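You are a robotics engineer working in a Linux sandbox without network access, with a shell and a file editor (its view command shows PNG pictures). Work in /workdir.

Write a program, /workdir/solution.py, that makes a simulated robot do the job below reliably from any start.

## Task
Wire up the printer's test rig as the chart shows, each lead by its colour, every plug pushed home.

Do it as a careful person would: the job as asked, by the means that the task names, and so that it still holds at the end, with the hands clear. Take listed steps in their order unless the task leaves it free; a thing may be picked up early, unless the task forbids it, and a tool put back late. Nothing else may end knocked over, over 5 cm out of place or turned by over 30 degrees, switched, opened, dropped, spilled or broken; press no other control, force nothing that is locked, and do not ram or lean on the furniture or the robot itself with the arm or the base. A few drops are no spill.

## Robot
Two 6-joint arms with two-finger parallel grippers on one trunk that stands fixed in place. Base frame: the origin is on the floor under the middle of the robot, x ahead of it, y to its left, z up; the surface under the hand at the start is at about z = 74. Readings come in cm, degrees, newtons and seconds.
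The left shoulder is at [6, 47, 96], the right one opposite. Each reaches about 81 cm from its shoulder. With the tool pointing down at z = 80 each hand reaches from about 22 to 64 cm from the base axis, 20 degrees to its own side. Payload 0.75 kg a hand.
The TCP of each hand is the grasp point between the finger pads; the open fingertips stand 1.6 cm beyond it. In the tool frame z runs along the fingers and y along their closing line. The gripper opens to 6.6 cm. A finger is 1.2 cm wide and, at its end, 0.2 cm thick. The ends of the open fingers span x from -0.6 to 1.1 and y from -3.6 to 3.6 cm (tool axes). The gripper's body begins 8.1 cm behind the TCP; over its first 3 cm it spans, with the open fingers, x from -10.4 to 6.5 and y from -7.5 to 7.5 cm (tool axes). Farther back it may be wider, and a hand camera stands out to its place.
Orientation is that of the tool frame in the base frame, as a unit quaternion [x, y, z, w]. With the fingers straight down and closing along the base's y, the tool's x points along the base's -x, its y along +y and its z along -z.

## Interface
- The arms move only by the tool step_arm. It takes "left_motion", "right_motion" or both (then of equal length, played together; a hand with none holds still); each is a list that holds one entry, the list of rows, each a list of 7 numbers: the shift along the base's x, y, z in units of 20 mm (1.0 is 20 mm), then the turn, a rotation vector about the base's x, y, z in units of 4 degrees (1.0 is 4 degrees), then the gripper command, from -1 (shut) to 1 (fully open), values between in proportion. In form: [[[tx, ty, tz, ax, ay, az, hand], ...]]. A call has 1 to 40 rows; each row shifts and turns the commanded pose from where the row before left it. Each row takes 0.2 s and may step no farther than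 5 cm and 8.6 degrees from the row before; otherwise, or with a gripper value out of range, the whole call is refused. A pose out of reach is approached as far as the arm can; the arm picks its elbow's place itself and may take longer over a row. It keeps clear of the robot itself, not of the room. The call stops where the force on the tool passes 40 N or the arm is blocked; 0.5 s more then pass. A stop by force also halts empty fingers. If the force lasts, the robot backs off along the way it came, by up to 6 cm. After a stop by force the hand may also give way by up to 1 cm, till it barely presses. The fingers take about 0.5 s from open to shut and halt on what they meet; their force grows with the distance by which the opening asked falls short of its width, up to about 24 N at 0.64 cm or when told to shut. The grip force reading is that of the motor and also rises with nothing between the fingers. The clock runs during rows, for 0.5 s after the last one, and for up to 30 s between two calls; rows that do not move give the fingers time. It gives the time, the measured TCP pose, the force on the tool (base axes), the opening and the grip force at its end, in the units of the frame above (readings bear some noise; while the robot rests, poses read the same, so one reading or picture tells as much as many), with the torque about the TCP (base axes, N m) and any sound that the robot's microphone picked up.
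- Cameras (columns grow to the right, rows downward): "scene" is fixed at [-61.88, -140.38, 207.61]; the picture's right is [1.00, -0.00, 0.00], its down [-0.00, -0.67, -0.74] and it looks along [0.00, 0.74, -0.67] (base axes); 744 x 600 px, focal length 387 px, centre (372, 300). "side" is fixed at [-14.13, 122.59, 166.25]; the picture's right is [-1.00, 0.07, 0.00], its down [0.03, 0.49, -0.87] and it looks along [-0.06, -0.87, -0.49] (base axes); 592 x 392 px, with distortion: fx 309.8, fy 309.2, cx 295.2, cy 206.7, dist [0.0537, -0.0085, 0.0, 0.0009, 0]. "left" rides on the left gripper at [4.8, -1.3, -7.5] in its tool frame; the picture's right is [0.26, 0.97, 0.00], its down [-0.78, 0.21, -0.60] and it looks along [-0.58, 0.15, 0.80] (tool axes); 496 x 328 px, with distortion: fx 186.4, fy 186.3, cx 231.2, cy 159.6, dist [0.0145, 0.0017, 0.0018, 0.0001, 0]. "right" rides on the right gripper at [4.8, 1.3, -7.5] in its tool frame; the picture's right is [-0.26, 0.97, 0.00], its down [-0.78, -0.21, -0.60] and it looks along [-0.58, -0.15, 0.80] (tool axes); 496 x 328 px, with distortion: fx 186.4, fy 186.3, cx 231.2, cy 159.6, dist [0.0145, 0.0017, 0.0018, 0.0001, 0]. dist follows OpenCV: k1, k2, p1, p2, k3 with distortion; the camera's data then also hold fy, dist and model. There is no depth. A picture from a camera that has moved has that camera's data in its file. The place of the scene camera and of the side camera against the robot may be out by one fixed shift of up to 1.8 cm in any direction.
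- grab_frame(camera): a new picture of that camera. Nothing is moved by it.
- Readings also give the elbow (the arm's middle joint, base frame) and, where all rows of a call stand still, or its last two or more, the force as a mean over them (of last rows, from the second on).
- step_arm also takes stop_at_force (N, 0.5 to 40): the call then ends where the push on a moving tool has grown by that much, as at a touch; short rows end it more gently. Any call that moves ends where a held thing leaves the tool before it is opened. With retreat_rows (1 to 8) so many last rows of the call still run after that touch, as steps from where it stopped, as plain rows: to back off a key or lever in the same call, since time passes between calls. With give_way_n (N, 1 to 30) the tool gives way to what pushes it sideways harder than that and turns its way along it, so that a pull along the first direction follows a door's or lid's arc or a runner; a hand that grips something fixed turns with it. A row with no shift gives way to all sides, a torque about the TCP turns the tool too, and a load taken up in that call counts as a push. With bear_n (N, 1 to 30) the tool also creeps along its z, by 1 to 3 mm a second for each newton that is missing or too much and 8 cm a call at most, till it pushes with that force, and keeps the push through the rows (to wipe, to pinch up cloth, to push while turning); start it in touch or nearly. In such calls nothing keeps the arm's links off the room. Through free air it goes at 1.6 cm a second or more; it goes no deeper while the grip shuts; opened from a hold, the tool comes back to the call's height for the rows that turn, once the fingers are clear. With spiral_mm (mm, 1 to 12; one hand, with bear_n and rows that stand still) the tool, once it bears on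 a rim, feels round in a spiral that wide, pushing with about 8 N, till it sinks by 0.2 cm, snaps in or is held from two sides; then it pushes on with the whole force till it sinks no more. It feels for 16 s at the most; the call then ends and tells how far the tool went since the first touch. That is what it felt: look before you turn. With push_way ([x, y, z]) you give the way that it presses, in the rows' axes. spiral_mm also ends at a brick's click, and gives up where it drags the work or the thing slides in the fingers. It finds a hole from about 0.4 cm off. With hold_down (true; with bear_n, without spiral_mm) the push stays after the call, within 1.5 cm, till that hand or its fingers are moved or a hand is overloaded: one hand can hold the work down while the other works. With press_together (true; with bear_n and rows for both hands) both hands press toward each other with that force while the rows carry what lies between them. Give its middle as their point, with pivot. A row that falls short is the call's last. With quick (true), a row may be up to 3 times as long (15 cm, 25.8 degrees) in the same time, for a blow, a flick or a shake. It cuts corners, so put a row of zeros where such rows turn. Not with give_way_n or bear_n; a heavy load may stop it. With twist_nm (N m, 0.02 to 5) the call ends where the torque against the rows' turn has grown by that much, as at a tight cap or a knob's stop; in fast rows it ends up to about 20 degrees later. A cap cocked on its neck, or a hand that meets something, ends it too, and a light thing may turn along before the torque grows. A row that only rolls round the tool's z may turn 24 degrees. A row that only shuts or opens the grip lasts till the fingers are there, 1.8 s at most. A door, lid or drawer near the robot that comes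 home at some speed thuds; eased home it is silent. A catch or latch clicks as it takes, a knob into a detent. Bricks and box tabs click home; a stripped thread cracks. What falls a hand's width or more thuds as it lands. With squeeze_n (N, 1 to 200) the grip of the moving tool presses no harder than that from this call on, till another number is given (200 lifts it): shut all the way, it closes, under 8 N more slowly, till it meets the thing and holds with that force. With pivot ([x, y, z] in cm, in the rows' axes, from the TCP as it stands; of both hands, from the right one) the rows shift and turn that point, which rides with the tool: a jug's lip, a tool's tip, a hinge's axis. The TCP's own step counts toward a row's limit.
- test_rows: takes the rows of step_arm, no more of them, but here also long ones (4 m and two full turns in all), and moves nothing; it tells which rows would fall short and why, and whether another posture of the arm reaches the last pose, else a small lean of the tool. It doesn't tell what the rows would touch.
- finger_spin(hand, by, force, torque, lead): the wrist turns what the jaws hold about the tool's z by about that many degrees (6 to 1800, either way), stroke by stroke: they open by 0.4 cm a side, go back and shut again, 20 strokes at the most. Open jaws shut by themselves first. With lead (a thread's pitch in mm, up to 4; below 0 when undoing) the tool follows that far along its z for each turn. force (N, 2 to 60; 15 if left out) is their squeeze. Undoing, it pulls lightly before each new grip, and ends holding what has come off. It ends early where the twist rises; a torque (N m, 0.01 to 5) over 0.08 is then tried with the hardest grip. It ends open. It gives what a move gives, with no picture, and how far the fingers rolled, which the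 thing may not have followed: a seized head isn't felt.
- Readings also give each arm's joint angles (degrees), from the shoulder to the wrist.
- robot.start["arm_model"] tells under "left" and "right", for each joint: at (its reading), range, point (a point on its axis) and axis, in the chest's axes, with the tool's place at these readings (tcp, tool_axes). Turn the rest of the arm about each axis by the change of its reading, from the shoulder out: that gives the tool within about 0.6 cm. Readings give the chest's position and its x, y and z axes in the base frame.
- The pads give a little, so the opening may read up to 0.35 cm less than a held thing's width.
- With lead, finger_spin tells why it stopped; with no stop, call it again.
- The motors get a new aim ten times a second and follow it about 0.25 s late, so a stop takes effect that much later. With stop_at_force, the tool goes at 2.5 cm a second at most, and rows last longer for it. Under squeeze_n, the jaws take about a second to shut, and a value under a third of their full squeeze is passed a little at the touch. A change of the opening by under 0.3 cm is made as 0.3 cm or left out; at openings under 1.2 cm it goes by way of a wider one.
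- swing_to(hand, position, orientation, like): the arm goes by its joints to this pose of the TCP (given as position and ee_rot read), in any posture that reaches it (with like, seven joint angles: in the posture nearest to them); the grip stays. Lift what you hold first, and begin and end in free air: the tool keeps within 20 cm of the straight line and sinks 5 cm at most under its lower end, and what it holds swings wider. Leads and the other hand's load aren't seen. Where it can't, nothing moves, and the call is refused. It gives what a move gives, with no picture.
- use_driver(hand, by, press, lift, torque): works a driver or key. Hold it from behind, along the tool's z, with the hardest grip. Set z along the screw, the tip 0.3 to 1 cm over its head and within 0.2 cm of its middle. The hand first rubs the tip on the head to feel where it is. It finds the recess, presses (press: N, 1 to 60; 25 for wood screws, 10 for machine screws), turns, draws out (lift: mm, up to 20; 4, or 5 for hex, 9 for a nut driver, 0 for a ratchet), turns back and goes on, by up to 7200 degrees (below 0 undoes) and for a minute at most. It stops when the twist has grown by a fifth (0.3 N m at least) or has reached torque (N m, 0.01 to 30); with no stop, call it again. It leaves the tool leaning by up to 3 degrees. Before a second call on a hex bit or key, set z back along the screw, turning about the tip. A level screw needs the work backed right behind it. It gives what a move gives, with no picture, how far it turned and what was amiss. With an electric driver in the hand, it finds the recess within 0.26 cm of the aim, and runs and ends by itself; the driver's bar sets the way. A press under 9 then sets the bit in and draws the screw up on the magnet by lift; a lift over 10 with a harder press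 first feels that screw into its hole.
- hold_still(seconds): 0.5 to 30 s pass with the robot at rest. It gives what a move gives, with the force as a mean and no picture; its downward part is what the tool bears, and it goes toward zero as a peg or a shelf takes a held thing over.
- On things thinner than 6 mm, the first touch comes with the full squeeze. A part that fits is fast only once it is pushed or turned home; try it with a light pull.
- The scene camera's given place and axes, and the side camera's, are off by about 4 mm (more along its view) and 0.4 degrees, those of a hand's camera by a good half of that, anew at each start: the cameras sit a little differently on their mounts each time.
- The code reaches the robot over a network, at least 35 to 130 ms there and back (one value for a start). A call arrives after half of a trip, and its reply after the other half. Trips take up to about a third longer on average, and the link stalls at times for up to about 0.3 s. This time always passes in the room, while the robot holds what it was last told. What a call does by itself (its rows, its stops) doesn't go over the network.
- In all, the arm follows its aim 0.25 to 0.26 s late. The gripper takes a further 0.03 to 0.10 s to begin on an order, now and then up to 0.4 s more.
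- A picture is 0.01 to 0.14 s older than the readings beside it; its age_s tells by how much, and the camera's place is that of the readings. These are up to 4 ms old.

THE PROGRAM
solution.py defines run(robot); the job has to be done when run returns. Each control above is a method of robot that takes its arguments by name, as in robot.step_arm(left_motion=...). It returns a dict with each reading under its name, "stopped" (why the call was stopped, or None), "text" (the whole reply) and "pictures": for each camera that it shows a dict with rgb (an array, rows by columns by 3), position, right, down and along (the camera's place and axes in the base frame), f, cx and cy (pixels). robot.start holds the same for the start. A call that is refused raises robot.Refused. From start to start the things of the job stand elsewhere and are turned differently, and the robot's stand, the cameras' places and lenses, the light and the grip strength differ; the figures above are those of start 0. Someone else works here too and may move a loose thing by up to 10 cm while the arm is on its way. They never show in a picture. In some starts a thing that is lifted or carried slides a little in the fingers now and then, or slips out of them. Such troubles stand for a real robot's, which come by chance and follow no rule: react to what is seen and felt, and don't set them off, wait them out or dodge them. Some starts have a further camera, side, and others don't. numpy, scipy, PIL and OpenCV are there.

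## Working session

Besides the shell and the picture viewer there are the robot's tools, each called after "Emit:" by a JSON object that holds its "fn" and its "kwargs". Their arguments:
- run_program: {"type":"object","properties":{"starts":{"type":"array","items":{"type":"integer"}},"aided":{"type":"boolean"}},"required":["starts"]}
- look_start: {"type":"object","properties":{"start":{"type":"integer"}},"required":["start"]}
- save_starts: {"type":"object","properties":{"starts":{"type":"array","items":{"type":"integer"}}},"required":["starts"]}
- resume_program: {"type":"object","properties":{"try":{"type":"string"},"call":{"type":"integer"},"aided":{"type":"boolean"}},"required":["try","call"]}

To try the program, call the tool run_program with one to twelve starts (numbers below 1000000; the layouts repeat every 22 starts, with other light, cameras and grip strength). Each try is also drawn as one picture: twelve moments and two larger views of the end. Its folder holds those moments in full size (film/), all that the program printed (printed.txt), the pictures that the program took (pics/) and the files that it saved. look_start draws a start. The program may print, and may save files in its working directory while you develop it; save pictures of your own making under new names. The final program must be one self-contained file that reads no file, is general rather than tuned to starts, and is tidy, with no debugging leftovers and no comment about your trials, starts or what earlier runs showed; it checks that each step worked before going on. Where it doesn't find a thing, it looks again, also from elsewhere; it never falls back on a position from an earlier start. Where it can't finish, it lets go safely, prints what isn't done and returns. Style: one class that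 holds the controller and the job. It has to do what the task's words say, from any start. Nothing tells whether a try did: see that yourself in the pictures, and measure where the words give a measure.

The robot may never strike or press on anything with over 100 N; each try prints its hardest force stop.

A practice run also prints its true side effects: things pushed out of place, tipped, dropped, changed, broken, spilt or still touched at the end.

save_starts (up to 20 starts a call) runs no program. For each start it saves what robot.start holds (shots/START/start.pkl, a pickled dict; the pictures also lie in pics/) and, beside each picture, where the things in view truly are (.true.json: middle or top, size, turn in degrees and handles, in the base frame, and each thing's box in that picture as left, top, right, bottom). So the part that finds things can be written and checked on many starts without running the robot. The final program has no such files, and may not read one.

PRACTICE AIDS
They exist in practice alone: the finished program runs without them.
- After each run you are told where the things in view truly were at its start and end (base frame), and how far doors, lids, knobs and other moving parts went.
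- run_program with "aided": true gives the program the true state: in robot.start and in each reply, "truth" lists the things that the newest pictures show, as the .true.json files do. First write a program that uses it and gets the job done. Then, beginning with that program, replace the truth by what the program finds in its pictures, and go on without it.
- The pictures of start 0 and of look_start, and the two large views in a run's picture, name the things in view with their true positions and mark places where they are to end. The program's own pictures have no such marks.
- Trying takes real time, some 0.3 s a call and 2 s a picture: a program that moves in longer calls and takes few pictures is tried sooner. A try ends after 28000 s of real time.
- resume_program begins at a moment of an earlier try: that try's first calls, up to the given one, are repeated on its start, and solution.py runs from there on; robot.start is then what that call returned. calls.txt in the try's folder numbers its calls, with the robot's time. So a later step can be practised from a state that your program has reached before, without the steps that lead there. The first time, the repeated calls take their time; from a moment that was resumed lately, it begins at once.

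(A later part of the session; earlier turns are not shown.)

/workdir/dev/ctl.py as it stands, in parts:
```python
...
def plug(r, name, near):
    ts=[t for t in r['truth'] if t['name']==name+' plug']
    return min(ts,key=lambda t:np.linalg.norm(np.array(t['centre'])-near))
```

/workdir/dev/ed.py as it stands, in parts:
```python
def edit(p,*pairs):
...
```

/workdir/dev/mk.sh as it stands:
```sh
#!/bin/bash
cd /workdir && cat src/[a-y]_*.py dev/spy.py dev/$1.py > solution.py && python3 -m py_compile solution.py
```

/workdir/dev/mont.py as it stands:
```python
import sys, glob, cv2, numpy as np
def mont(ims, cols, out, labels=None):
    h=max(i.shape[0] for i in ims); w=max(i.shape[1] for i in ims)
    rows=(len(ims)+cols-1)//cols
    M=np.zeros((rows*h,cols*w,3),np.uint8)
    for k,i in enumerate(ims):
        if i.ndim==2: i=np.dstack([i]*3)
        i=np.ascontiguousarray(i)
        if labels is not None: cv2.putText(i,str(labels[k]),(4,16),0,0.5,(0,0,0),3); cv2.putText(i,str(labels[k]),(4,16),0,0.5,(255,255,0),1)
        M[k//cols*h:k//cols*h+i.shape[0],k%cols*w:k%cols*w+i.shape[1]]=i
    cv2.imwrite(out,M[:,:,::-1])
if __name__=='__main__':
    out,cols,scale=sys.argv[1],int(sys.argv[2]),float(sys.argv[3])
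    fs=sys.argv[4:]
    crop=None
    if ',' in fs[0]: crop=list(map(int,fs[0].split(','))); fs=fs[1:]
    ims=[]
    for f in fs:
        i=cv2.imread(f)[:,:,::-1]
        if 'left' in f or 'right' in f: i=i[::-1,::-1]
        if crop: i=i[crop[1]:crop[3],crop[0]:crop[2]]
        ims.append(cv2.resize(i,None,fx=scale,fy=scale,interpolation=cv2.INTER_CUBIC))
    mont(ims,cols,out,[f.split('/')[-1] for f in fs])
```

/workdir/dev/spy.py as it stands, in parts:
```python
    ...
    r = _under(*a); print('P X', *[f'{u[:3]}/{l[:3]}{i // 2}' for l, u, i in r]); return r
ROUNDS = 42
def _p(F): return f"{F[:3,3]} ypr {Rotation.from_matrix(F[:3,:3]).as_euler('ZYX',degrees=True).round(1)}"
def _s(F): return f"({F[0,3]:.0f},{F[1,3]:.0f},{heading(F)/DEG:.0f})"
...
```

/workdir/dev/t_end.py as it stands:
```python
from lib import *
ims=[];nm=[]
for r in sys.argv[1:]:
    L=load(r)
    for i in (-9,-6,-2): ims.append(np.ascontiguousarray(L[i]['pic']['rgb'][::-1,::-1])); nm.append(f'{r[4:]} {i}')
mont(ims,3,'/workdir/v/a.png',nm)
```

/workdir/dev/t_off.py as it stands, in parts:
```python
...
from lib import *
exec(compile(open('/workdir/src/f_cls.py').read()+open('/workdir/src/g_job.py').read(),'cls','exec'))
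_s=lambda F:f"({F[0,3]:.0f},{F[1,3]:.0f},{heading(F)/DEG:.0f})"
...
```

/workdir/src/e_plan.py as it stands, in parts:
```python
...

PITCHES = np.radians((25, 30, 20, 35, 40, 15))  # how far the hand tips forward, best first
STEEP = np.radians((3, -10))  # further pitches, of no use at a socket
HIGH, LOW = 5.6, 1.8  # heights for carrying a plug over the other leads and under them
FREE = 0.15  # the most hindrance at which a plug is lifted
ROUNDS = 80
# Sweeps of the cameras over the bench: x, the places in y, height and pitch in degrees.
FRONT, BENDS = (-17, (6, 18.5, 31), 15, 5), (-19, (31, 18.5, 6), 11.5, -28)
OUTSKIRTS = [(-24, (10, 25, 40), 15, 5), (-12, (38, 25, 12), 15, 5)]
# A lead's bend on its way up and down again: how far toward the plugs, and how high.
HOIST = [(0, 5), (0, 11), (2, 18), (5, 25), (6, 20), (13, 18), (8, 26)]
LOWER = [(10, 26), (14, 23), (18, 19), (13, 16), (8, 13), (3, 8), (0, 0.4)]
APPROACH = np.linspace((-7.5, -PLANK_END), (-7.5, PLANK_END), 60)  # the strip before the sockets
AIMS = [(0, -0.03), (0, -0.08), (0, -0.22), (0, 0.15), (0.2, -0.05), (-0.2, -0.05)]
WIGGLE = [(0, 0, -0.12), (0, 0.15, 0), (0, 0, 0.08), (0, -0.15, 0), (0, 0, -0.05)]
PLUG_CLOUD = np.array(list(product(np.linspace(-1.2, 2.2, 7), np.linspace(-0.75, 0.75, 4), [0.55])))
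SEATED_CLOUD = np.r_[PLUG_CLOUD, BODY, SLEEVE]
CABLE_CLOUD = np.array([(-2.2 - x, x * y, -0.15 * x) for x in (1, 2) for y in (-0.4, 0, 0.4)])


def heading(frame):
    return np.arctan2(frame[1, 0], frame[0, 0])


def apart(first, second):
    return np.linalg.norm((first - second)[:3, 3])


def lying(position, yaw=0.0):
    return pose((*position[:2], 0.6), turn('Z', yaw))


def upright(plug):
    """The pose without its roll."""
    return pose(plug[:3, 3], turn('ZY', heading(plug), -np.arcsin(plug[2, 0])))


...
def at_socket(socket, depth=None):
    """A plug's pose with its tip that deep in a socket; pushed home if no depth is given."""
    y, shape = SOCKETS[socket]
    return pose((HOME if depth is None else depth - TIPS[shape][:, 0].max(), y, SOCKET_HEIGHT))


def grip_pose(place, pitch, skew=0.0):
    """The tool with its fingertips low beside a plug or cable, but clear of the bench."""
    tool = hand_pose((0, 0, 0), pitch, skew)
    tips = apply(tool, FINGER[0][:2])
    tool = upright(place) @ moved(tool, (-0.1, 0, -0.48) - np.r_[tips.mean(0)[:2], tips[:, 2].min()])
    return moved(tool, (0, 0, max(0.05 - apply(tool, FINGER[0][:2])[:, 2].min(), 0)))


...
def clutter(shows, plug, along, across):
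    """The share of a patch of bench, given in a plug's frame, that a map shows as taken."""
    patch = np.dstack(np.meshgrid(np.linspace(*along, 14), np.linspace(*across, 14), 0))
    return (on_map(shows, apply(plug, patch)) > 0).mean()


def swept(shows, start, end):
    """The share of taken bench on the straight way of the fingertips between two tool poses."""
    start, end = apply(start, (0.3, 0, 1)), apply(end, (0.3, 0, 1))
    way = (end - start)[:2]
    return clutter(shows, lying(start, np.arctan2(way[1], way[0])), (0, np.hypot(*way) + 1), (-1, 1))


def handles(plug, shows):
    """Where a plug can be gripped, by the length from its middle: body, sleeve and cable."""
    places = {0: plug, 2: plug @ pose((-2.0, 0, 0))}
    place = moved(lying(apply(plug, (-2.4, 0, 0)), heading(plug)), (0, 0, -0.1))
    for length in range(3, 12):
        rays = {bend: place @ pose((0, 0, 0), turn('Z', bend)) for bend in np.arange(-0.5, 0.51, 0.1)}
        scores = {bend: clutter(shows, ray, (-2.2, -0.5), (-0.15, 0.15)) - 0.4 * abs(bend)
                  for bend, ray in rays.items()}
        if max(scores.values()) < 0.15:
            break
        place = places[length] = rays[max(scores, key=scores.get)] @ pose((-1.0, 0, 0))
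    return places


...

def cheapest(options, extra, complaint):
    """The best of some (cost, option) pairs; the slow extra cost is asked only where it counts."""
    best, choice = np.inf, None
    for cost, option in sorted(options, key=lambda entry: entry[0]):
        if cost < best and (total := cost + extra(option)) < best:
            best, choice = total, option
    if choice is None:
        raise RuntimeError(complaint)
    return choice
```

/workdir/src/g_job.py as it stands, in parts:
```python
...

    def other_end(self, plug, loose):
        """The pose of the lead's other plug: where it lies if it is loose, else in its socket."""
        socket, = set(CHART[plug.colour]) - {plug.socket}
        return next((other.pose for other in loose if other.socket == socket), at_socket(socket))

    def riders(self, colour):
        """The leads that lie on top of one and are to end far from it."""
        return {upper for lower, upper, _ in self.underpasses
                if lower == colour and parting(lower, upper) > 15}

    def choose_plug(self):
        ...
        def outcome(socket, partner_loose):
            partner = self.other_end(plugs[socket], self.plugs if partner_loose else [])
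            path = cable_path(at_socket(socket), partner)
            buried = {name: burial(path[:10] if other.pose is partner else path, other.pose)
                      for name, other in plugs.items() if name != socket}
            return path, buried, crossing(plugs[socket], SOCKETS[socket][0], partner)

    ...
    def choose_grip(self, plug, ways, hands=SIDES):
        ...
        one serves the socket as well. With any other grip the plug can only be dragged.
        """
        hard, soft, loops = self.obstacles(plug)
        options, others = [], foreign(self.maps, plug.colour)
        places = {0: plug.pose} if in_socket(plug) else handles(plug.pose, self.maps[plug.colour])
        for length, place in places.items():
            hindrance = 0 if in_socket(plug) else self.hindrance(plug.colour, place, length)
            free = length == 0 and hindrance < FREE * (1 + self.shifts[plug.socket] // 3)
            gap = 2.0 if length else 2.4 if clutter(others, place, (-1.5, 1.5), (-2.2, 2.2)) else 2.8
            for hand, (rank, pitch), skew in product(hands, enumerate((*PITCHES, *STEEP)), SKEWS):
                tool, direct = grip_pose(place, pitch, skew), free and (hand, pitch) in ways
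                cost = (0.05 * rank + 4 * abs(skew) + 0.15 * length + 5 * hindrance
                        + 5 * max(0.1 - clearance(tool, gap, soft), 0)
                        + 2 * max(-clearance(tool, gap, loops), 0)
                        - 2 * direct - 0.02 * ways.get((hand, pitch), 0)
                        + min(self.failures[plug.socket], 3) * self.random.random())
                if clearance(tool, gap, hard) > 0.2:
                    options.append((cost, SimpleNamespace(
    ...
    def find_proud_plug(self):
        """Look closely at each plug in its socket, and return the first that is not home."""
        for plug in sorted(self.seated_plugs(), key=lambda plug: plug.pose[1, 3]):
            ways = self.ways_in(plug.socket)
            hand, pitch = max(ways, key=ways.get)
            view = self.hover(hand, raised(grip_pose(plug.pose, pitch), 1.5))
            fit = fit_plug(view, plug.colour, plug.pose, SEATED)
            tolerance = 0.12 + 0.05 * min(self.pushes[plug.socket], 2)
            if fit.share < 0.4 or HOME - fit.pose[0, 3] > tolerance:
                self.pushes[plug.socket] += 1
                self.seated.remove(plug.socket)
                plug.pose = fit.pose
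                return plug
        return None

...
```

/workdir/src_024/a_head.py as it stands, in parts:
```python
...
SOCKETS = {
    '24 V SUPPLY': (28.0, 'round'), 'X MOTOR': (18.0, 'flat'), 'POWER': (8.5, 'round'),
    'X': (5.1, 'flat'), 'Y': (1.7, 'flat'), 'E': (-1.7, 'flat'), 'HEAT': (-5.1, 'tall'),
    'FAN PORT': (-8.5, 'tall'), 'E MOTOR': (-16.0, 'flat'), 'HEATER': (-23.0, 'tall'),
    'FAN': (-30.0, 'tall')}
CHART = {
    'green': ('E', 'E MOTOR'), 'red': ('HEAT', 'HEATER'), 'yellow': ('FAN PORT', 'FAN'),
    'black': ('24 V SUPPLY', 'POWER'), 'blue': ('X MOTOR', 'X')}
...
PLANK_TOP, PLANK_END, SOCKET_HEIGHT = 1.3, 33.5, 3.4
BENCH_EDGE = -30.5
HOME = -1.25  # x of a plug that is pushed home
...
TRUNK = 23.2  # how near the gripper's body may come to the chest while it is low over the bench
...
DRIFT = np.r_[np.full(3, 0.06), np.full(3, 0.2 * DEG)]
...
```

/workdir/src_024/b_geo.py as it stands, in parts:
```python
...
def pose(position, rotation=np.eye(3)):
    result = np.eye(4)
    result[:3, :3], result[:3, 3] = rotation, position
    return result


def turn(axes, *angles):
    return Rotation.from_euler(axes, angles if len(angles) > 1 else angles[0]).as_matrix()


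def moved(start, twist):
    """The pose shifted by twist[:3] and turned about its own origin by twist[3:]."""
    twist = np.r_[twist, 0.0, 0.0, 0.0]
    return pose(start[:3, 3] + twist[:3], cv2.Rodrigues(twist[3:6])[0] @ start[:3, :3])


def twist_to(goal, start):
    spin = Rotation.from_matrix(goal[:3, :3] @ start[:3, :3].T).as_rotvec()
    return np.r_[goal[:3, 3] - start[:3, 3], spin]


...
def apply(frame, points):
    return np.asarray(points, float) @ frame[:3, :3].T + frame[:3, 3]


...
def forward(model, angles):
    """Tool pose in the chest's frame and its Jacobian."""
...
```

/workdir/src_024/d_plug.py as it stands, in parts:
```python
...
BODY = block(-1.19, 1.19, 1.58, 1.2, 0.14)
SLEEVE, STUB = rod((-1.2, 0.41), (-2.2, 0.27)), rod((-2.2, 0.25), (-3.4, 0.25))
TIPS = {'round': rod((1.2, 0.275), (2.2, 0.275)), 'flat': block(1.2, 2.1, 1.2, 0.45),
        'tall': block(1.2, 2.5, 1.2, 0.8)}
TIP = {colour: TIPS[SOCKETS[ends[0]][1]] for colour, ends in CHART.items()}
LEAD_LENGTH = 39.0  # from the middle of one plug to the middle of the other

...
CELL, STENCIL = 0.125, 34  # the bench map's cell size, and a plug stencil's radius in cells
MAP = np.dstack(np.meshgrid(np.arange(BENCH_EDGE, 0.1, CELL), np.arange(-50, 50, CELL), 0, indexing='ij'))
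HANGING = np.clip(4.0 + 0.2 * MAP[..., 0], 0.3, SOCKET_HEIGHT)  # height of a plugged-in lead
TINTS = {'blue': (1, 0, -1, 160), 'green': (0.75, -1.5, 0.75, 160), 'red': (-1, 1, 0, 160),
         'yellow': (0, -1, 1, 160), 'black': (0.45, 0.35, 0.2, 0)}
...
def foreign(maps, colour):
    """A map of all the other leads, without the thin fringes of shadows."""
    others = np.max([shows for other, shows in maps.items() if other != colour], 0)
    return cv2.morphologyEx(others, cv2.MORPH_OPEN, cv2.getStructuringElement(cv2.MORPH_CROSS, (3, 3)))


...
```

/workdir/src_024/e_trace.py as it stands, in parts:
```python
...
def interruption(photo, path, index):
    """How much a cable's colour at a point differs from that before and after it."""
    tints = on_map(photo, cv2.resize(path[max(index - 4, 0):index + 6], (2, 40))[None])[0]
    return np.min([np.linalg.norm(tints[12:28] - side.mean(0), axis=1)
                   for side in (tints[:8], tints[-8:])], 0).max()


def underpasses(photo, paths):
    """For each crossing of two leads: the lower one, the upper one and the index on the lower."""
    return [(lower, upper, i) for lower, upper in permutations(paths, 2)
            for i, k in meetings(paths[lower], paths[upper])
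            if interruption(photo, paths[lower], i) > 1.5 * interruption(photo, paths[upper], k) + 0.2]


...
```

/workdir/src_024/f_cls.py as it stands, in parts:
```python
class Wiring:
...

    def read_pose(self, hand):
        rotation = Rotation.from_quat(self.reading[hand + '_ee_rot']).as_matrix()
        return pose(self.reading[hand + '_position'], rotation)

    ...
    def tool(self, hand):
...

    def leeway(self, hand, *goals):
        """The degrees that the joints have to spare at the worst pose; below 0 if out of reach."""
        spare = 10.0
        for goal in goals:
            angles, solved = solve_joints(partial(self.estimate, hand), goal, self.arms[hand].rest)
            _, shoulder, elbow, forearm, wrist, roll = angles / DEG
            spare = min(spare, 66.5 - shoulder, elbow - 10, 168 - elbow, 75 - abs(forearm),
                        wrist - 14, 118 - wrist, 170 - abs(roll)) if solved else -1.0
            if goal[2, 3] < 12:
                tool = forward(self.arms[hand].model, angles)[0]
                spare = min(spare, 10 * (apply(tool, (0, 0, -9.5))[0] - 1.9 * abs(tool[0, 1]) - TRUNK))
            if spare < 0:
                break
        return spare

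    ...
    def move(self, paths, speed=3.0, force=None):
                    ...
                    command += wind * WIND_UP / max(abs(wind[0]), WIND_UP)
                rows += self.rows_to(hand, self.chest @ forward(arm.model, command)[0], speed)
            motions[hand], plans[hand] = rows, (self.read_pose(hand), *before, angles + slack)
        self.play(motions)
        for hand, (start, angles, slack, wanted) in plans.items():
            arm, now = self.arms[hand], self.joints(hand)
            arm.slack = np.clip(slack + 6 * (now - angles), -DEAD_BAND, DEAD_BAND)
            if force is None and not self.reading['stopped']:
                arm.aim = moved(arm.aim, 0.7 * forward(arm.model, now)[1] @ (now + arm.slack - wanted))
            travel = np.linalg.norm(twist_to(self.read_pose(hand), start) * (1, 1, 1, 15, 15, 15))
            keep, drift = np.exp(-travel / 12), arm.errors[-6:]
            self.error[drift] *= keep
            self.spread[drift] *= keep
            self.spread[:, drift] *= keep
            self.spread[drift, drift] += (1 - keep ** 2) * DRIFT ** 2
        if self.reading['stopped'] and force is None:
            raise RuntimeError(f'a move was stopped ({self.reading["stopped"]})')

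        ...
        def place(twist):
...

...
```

```bash
cd /workdir/dev; cat > /tmp/e.py <<'EOF'
from ed import edit
edit('src/d_plug.py',
("MAP = np.dstack(np.meshgrid(np.arange(BENCH_EDGE, 0.1, CELL), np.arange(-50, 50, CELL), 0, indexing='ij'))\n",
 "MAP = np.dstack(np.meshgrid(np.arange(BENCH_EDGE, 0.1, CELL), np.arange(-50, 50, CELL), 0,\n                            indexing='ij'))\n"),
("TINTS = {'blue'", "# For each colour the weights of red, green and blue, and an offset, under which it looks dark.\nTINTS = {'blue'"),
("    return cv2.morphologyEx(others, cv2.MORPH_OPEN, cv2.getStructuringElement(cv2.MORPH_CROSS, (3, 3)))\n",
 "    cross = cv2.getStructuringElement(cv2.MORPH_CROSS, (3, 3))\n    return cv2.morphologyEx(others, cv2.MORPH_OPEN, cross)\n"))
edit('src/e_plan.py',
(("PITCHES = np.radians", "\n\ndef heading"), '''PITCHES = np.radians((25, 30, 20, 35, 40, 15))  # how far the hand tips forward, best first
STEEP = np.radians((3, -10))  # further pitches, of no use at a socket
SKEWS = (0, 0.3, -0.3)  # how far the fingers may stand askew to a plug, to clear its neighbours
HIGH, LOW = 5.6, 1.8  # heights for carrying a plug over the other leads and under them
FREE = 0.15  # the most hindrance at which a plug is lifted
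ROUNDS = 80  # the most times that a plug is taken in hand, all plugs together

# Sweeps of the cameras over the bench: x, the places in y, height and pitch in degrees.
FRONT, BENDS = (-17, (6, 18.5, 31), 15, 5), (-19, (31, 18.5, 6), 11.5, -28)
OUTSKIRTS = [(-24, (10, 25, 40), 15, 5), (-12, (38, 25, 12), 15, 5)]
APPROACH = np.linspace((-7.5, -PLANK_END), (-7.5, PLANK_END), 60)  # the strip before the sockets

# A lead's bend on its way up and down again: how far toward the plugs, and how high.
# The dip on the way up gives slack, so that other leads can slide off.
HOIST = [(0, 5), (0, 11), (2, 18), (5, 25), (6, 20), (13, 18), (8, 26)]
LOWER = [(10, 26), (14, 23), (18, 19), (13, 16), (8, 13), (3, 8), (0, 0.4)]

# Where to aim across a socket's mouth, one after another, and how to work a tight plug along.
AIMS = [(0, -0.03), (0, -0.08), (0, -0.22), (0, 0.15), (0.2, -0.05), (-0.2, -0.05)]
WIGGLE = [(0, 0, -0.12), (0, 0.15, 0), (0, 0, 0.08), (0, -0.15, 0), (0, 0, -0.05)]

# Points on a plug and on the start of its cable, for keeping the fingers clear of them.
PLUG_CLOUD = np.array(list(product(np.linspace(-1.2, 2.2, 7), np.linspace(-0.75, 0.75, 4), [0.55])))
SEATED_CLOUD = np.r_[PLUG_CLOUD, BODY, SLEEVE]
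CABLE_CLOUD = np.array([(-2.2 - x, x * y, -0.15 * x) for x in (1, 2) for y in (-0.4, 0, 0.4)])
'''),
("    tool = upright(place) @ moved(tool, (-0.1, 0, -0.48) - np.r_[tips.mean(0)[:2], tips[:, 2].min()])\n",
 "    lowest = np.r_[tips.mean(0)[:2], tips[:, 2].min()]\n    tool = upright(place) @ moved(tool, (-0.1, 0, -0.48) - lowest)\n"),
("    way = (end - start)[:2]\n    return clutter(shows, lying(start, np.arctan2(way[1], way[0])), (0, np.hypot(*way) + 1), (-1, 1))\n",
 "    x, y, _ = end - start\n    return clutter(shows, lying(start, np.arctan2(y, x)), (0, np.hypot(x, y) + 1), (-1, 1))\n"),
("        rays = {bend: place @ pose((0, 0, 0), turn('Z', bend)) for bend in np.arange(-0.5, 0.51, 0.1)}\n",
 "        rays = {bend: moved(place, (0, 0, 0, 0, 0, bend)) for bend in np.arange(-0.5, 0.51, 0.1)}\n"))
edit('src/e_trace.py',
("            if interruption(photo, paths[lower], i) > 1.5 * interruption(photo, paths[upper], k) + 0.2]",
 "            if interruption(photo, paths[lower], i)\n            > 1.5 * interruption(photo, paths[upper], k) + 0.2]"))
edit('src/f_cls.py',
("                spare = min(spare, 10 * (apply(tool, (0, 0, -9.5))[0] - 1.9 * abs(tool[0, 1]) - TRUNK))\n",
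 "                body = apply(tool, (0, 0, -9.5))[0] - 1.9 * abs(tool[0, 1])\n                spare = min(spare, 10 * (body - TRUNK))\n"),
("                arm.aim = moved(arm.aim, 0.7 * forward(arm.model, now)[1] @ (now + arm.slack - wanted))\n",
 "                miss = forward(arm.model, now)[1] @ (now + arm.slack - wanted)\n                arm.aim = moved(arm.aim, 0.7 * miss)\n"),
('''            travel = np.linalg.norm(twist_to(self.read_pose(hand), start) * (1, 1, 1, 15, 15, 15))
            keep, drift = np.exp(-travel / 12), arm.errors[-6:]
            self.error[drift] *= keep
            self.spread[drift] *= keep
            self.spread[:, drift] *= keep
            self.spread[drift, drift] += (1 - keep ** 2) * DRIFT ** 2
''', '''            self.fade_drift(hand, twist_to(self.read_pose(hand), start))
'''),
('''    def read_pose(self, hand):
''', '''    def fade_drift(self, hand, twist):
        """Let the filter forget, as a hand moves, the part of its error that held in one place."""
        travel = np.linalg.norm(twist * (1, 1, 1, 15, 15, 15))
        keep, drift = np.exp(-travel / 12), self.arms[hand].errors[-6:]
        self.error[drift] *= keep
        self.spread[drift] *= keep
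        self.spread[:, drift] *= keep
        self.spread[drift, drift] += (1 - keep ** 2) * DRIFT ** 2

    def read_pose(self, hand):
'''))
edit('src/g_job.py',
("            gap = 2.0 if length else 2.4 if clutter(others, place, (-1.5, 1.5), (-2.2, 2.2)) else 2.8\n",
 "            crowded = clutter(others, place, (-1.5, 1.5), (-2.2, 2.2)) > 0\n            gap = 2.0 if length else 2.4 if crowded else 2.8\n"),
('''            tolerance = 0.12 + 0.05 * min(self.pushes[plug.socket], 2)
            if fit.share < 0.4 or HOME - fit.pose[0, 3] > tolerance:
''', '''            pushes = min(self.pushes[plug.socket], 2)
            if fit.share < 0.4 - 0.2 * pushes or HOME - fit.pose[0, 3] > 0.12 + 0.05 * pushes:
'''))
EOF
PYTHONPATH=. python3 /tmp/e.py; cd ..; cat src/[a-z]_*.py > /tmp/final.py; python3 -m py_compile /tmp/final.py; awk 'length>100{print FILENAME":"FNR": "$0}' src/*.py
cat > dev/lint.py <<'EOF'
import ast,sys,builtins,symtable
src=open(sys.argv[1]).read(); tree=ast.parse(src)
top=symtable.symtable(src,'f','exec')
defined={s.get_name() for s in top.get_symbols() if s.is_assigned() or s.is_imported() or s.is_namespace()}
used={n.id for n in ast.walk(tree) if isinstance(n,ast.Name) and isinstance(n.ctx,ast.Load)}
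print('unused globals',defined-used)
def walk(t):
    for s in t.get_symbols():
        n=s.get_name()
        if s.is_global() and n not in defined and not hasattr(builtins,n): print('undefined',t.get_name(),n)
        if t.get_type()=='function' and s.is_local() and n in defined: print('shadows',t.get_name(),n)
    for c in t.get_children(): walk(c)
walk(top)
for f in ast.walk(tree):
    if isinstance(f,ast.FunctionDef):
        st={n.id for n in ast.walk(f) if isinstance(n,ast.Name) and isinstance(n.ctx,ast.Store)}|{a.arg for a in f.args.args}
        ld={n.id for n in ast.walk(f) if isinstance(n,ast.Name) and isinstance(n.ctx,ast.Load)}
        if st-ld-{'_'}: print('unused local',f.name,st-ld-{'_'})
cls=[n for n in tree.body if isinstance(n,ast.ClassDef)][0]
meths={n.name for n in cls.body if isinstance(n,ast.FunctionDef)}
attrs={n.attr for n in ast.walk(tree) if isinstance(n,ast.Attribute) and isinstance(n.ctx,ast.Load)}
selfl={n.attr for n in ast.walk(tree) if isinstance(n,ast.Attribute) and isinstance(n.value,ast.Name) and n.value.id=='self' and isinstance(n.ctx,ast.Load)}
selfs={n.attr for n in ast.walk(tree) if isinstance(n,ast.Attribute) and isinstance(n.value,ast.Name) and n.value.id=='self' and isinstance(n.ctx,ast.Store)}
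print('unused methods',meths-attrs,'undefined attrs',selfl-selfs-meths,'unread attrs',selfs-selfl)
EOF
python3 dev/lint.py /tmp/final.py; cat dev/t_off.py; cat dev/e9.py
```

```text
unused globals {'TIP', '_', 'run'}
shadows solve_joints _
shadows project x
shadows project y
shadows outline _
shadows fit_edges _
shadows rig_edge_table y
shadows rig_edge_table width
shadows rig_edge_table top
shadows rig_edge_table z
shadows rig_guesses _
shadows fit_mount x
shadows fit_mount y
shadows fit_mount z
shadows block width
shadows rod x
shadows contrast colour
shadows fit_plug colour
shadows fit_either colour
shadows colour_maps colour
shadows foreign colour
shadows find_plugs colour
shadows find_plugs width
shadows find_plugs _
shadows at_socket socket
shadows at_socket y
shadows clearance x
shadows clearance y
shadows clearance z
shadows burial width
shadows crossing y
shadows swept x
shadows swept y
shadows swept _
shadows destination colour
shadows destination socket
shadows __init__ socket
shadows genexpr _
shadows leeway _
shadows look _
shadows look socket
shadows calibrate_cameras y
shadows find_rig x
shadows find_rig y
shadows find_rig z
shadows station x
shadows station y
shadows station z
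shadows free_sockets colour
shadows free_sockets socket
shadows seated_plugs colour
shadows seated_plugs socket
shadows loose_ends colour
shadows finished_leads colour
shadows survey x
shadows survey z
shadows survey width
shadows survey colour
shadows survey y
shadows update_maps colour
shadows check_sockets colour
shadows check_sockets socket
shadows assign_sockets sockets
shadows assign_sockets socket
shadows hindrance colour
shadows tries socket
shadows other_end socket
shadows riders colour
shadows riders _
shadows choose_plug _
shadows outcome socket
shadows cost socket
shadows cost colour
shadows cost _
shadows ways_in socket
shadows obstacles socket
shadows obstacles colour
shadows choose_spot x
shadows choose_spot y
shadows pick_up width
shadows check_held colour
shadows genexpr z
shadows lanes colour
shadows lanes x
shadows lanes y
shadows choose_bend colour
shadows genexpr _
shadows lane_cost x
shadows lane_cost z
shadows untangle ends
shadows untangle colour
shadows genexpr _
shadows take_step width
shadows wire_up _
shadows run colour
shadows run socket
unused local other_end {'self'}
unused methods {'__init__'} undefined attrs set() unread attrs set()
# offline replay of surveys + planning
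from lib import *
exec(compile(open('/workdir/src/f_cls.py').read()+open('/workdir/src/g_job.py').read(),'cls','exec'))
_s=lambda F:f"({F[0,3]:.0f},{F[1,3]:.0f},{heading(F)/DEG:.0f})"
def offline(r,idx,L=None,n=6):
    L=L or load(r); st=pickle.load(open(f'/workdir/runs/{r}/start.pkl','rb')); st['pictures']=shot(0)['pictures']
    w=Wiring(SimpleNamespace(start=st)); it=iter(L[idx-n+1:idx+1]); w.error=L[idx]['error']; w.seated=set(L[idx].get('seated',()))
    w.move=lambda *a,**k:None; w.look=lambda h:mkview(next(it)); was=set(w.seated); w.survey(*{6:[],12:[BENDS],18:OUTSKIRTS}[n]); w.gone=was-w.seated; return w
if __name__=='__main__':
  for r in runs(sys.argv[1]):
    L=load(r); S=[i for i,l in enumerate(L) if l['tag']=='survey'][5::6]
    for i in S[::int(sys.argv[2])]:
        t=time.time(); w=offline(r,i,L); t1=time.time()
        if not w.plugs: print(r,i,'none',len(w.seated),w.gone); continue
        p,av=w.choose_plug(); ways=w.ways_in(p.socket); g=w.choose_grip(p,ways); w.arms[g.hand].held=inverse(g.tool)@p.pose; t2=time.time()
        sp=_s(w.choose_spot(p,g,ways,av)) if av is not None or not g.direct else ''
        print(r[4:],i,'lost',10-len(w.seated)-len(w.plugs),w.gone or '','min %.2f'%min(q.score for q in w.plugs),p.colour,_s(p.pose),p.socket,'aside'*(av is not None),g.hand[0],round(g.pitch/DEG),g.length,g.skew,'h%.2f'%w.hindrance(p.colour,p.pose),sp,'%.0f/%.0f/%.0f s'%(t1-t,t2-t1,time.time()-t2))
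def run(robot):
    w = Spy(robot)
    try: w.run()
    finally:
        w.save(); print('END seated', len(w.seated), 'failures', dict(w.failures), 't', w.reading['t']); print(' ' * 2500)
```

```bash
cd /workdir/dev; cat > /tmp/e.py <<'EOF'
from ed import edit
import re
edit('src/d_plug.py',("TIP = {colour: TIPS[SOCKETS[ends[0]][1]] for colour, ends in CHART.items()}\n",""))
edit('dev/spy.py',("ROUNDS = 42\n","ROUNDS = 50\nTIP = {colour: TIPS[SOCKETS[ends[0]][1]] for colour, ends in CHART.items()}\n"))
edit('src/g_job.py',(("    def other_end(self","    def riders"),""))
edit('src/e_plan.py',("def cheapest(options",'''def other_end(plug, loose):
    """The pose of the lead's other plug: where it lies if it is loose, else in its socket."""
    socket, = set(CHART[plug.colour]) - {plug.socket}
    return next((other.pose for other in loose if other.socket == socket), at_socket(socket))


def cheapest(options'''))
p='/workdir/src/g_job.py'; s=open(p).read().replace('self.other_end(','other_end('); open(p,'w').write(s)
EOF
PYTHONPATH=. python3 /tmp/e.py; grep -n "TIP\b" lib.py t_top.py t_last.py t_end.py | head; python3 t_off.py '024_start45' 3; python3 t_off.py '024_start54' 5; cd ..; cat src/[a-z]_*.py > /tmp/final.py; python3 dev/lint.py /tmp/final.py | grep -v shadows; dev/mk.sh e9; echo built
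```

```text
lib.py:37:    for parts,col in (([BODY,SLEEVE,STUB,TIP[c]],(255,0,255)),([BODY,SLEEVE,STUB],(0,255,255))):
start45 9 lost 0  min 0.86 green (-11,-13,-33) E MOTOR  r 25 0 0 h0.00  2/0/0 s
start45 31 lost 0  min 0.81 yellow (-7,-0,-5) FAN aside r 15 0 0 h0.00 (-10,-21,-43) 2/0/0 s
start45 61 lost 0  min 0.81 red (-6,-28,-53) HEATER  r 20 0 0 h0.00  2/0/0 s
start45 93 lost 0  min 0.86 black (-5,13,17) POWER  l 25 0 0 h0.00  2/0/0 s
start45 121 lost 0  min 0.89 blue (-13,29,45) X MOTOR  l 25 0 0 h0.00  1/0/0 s
start54 9 lost 0  min 0.81 red (-3,-20,-0) HEAT  r 25 0 0 h0.00  1/0/0 s
start54 47 lost 0 {'HEAT'} min 0.81 yellow (-8,-3,-14) FAN aside r 20 2 0 h0.20 (-11,-1,-8) 2/0/0 s
start54 87 lost 0  min 0.81 green (-12,-7,27) E  r 20 0 0 h0.00  2/0/0 s
start54 133 lost 0  min 0.82 red (-13,-26,-72) HEATER  r 25 0 0 h0.00  2/0/0 s
start54 183 lost 0  min 0.85 blue (-16,19,-29) X  l 25 3 0 h0.20 (-12,18,-20) 1/0/0 s
unused globals {'_', 'run'}
unused methods {'__init__'} undefined attrs set() unread attrs set()
built
```

```bash
cd /workdir/dev; echo "TIP = {colour: TIPS[SOCKETS[ends[0]][1]] for colour, ends in CHART.items()}" >> lib.py; python3 -c "import lib"
```

```text
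(no output)
```

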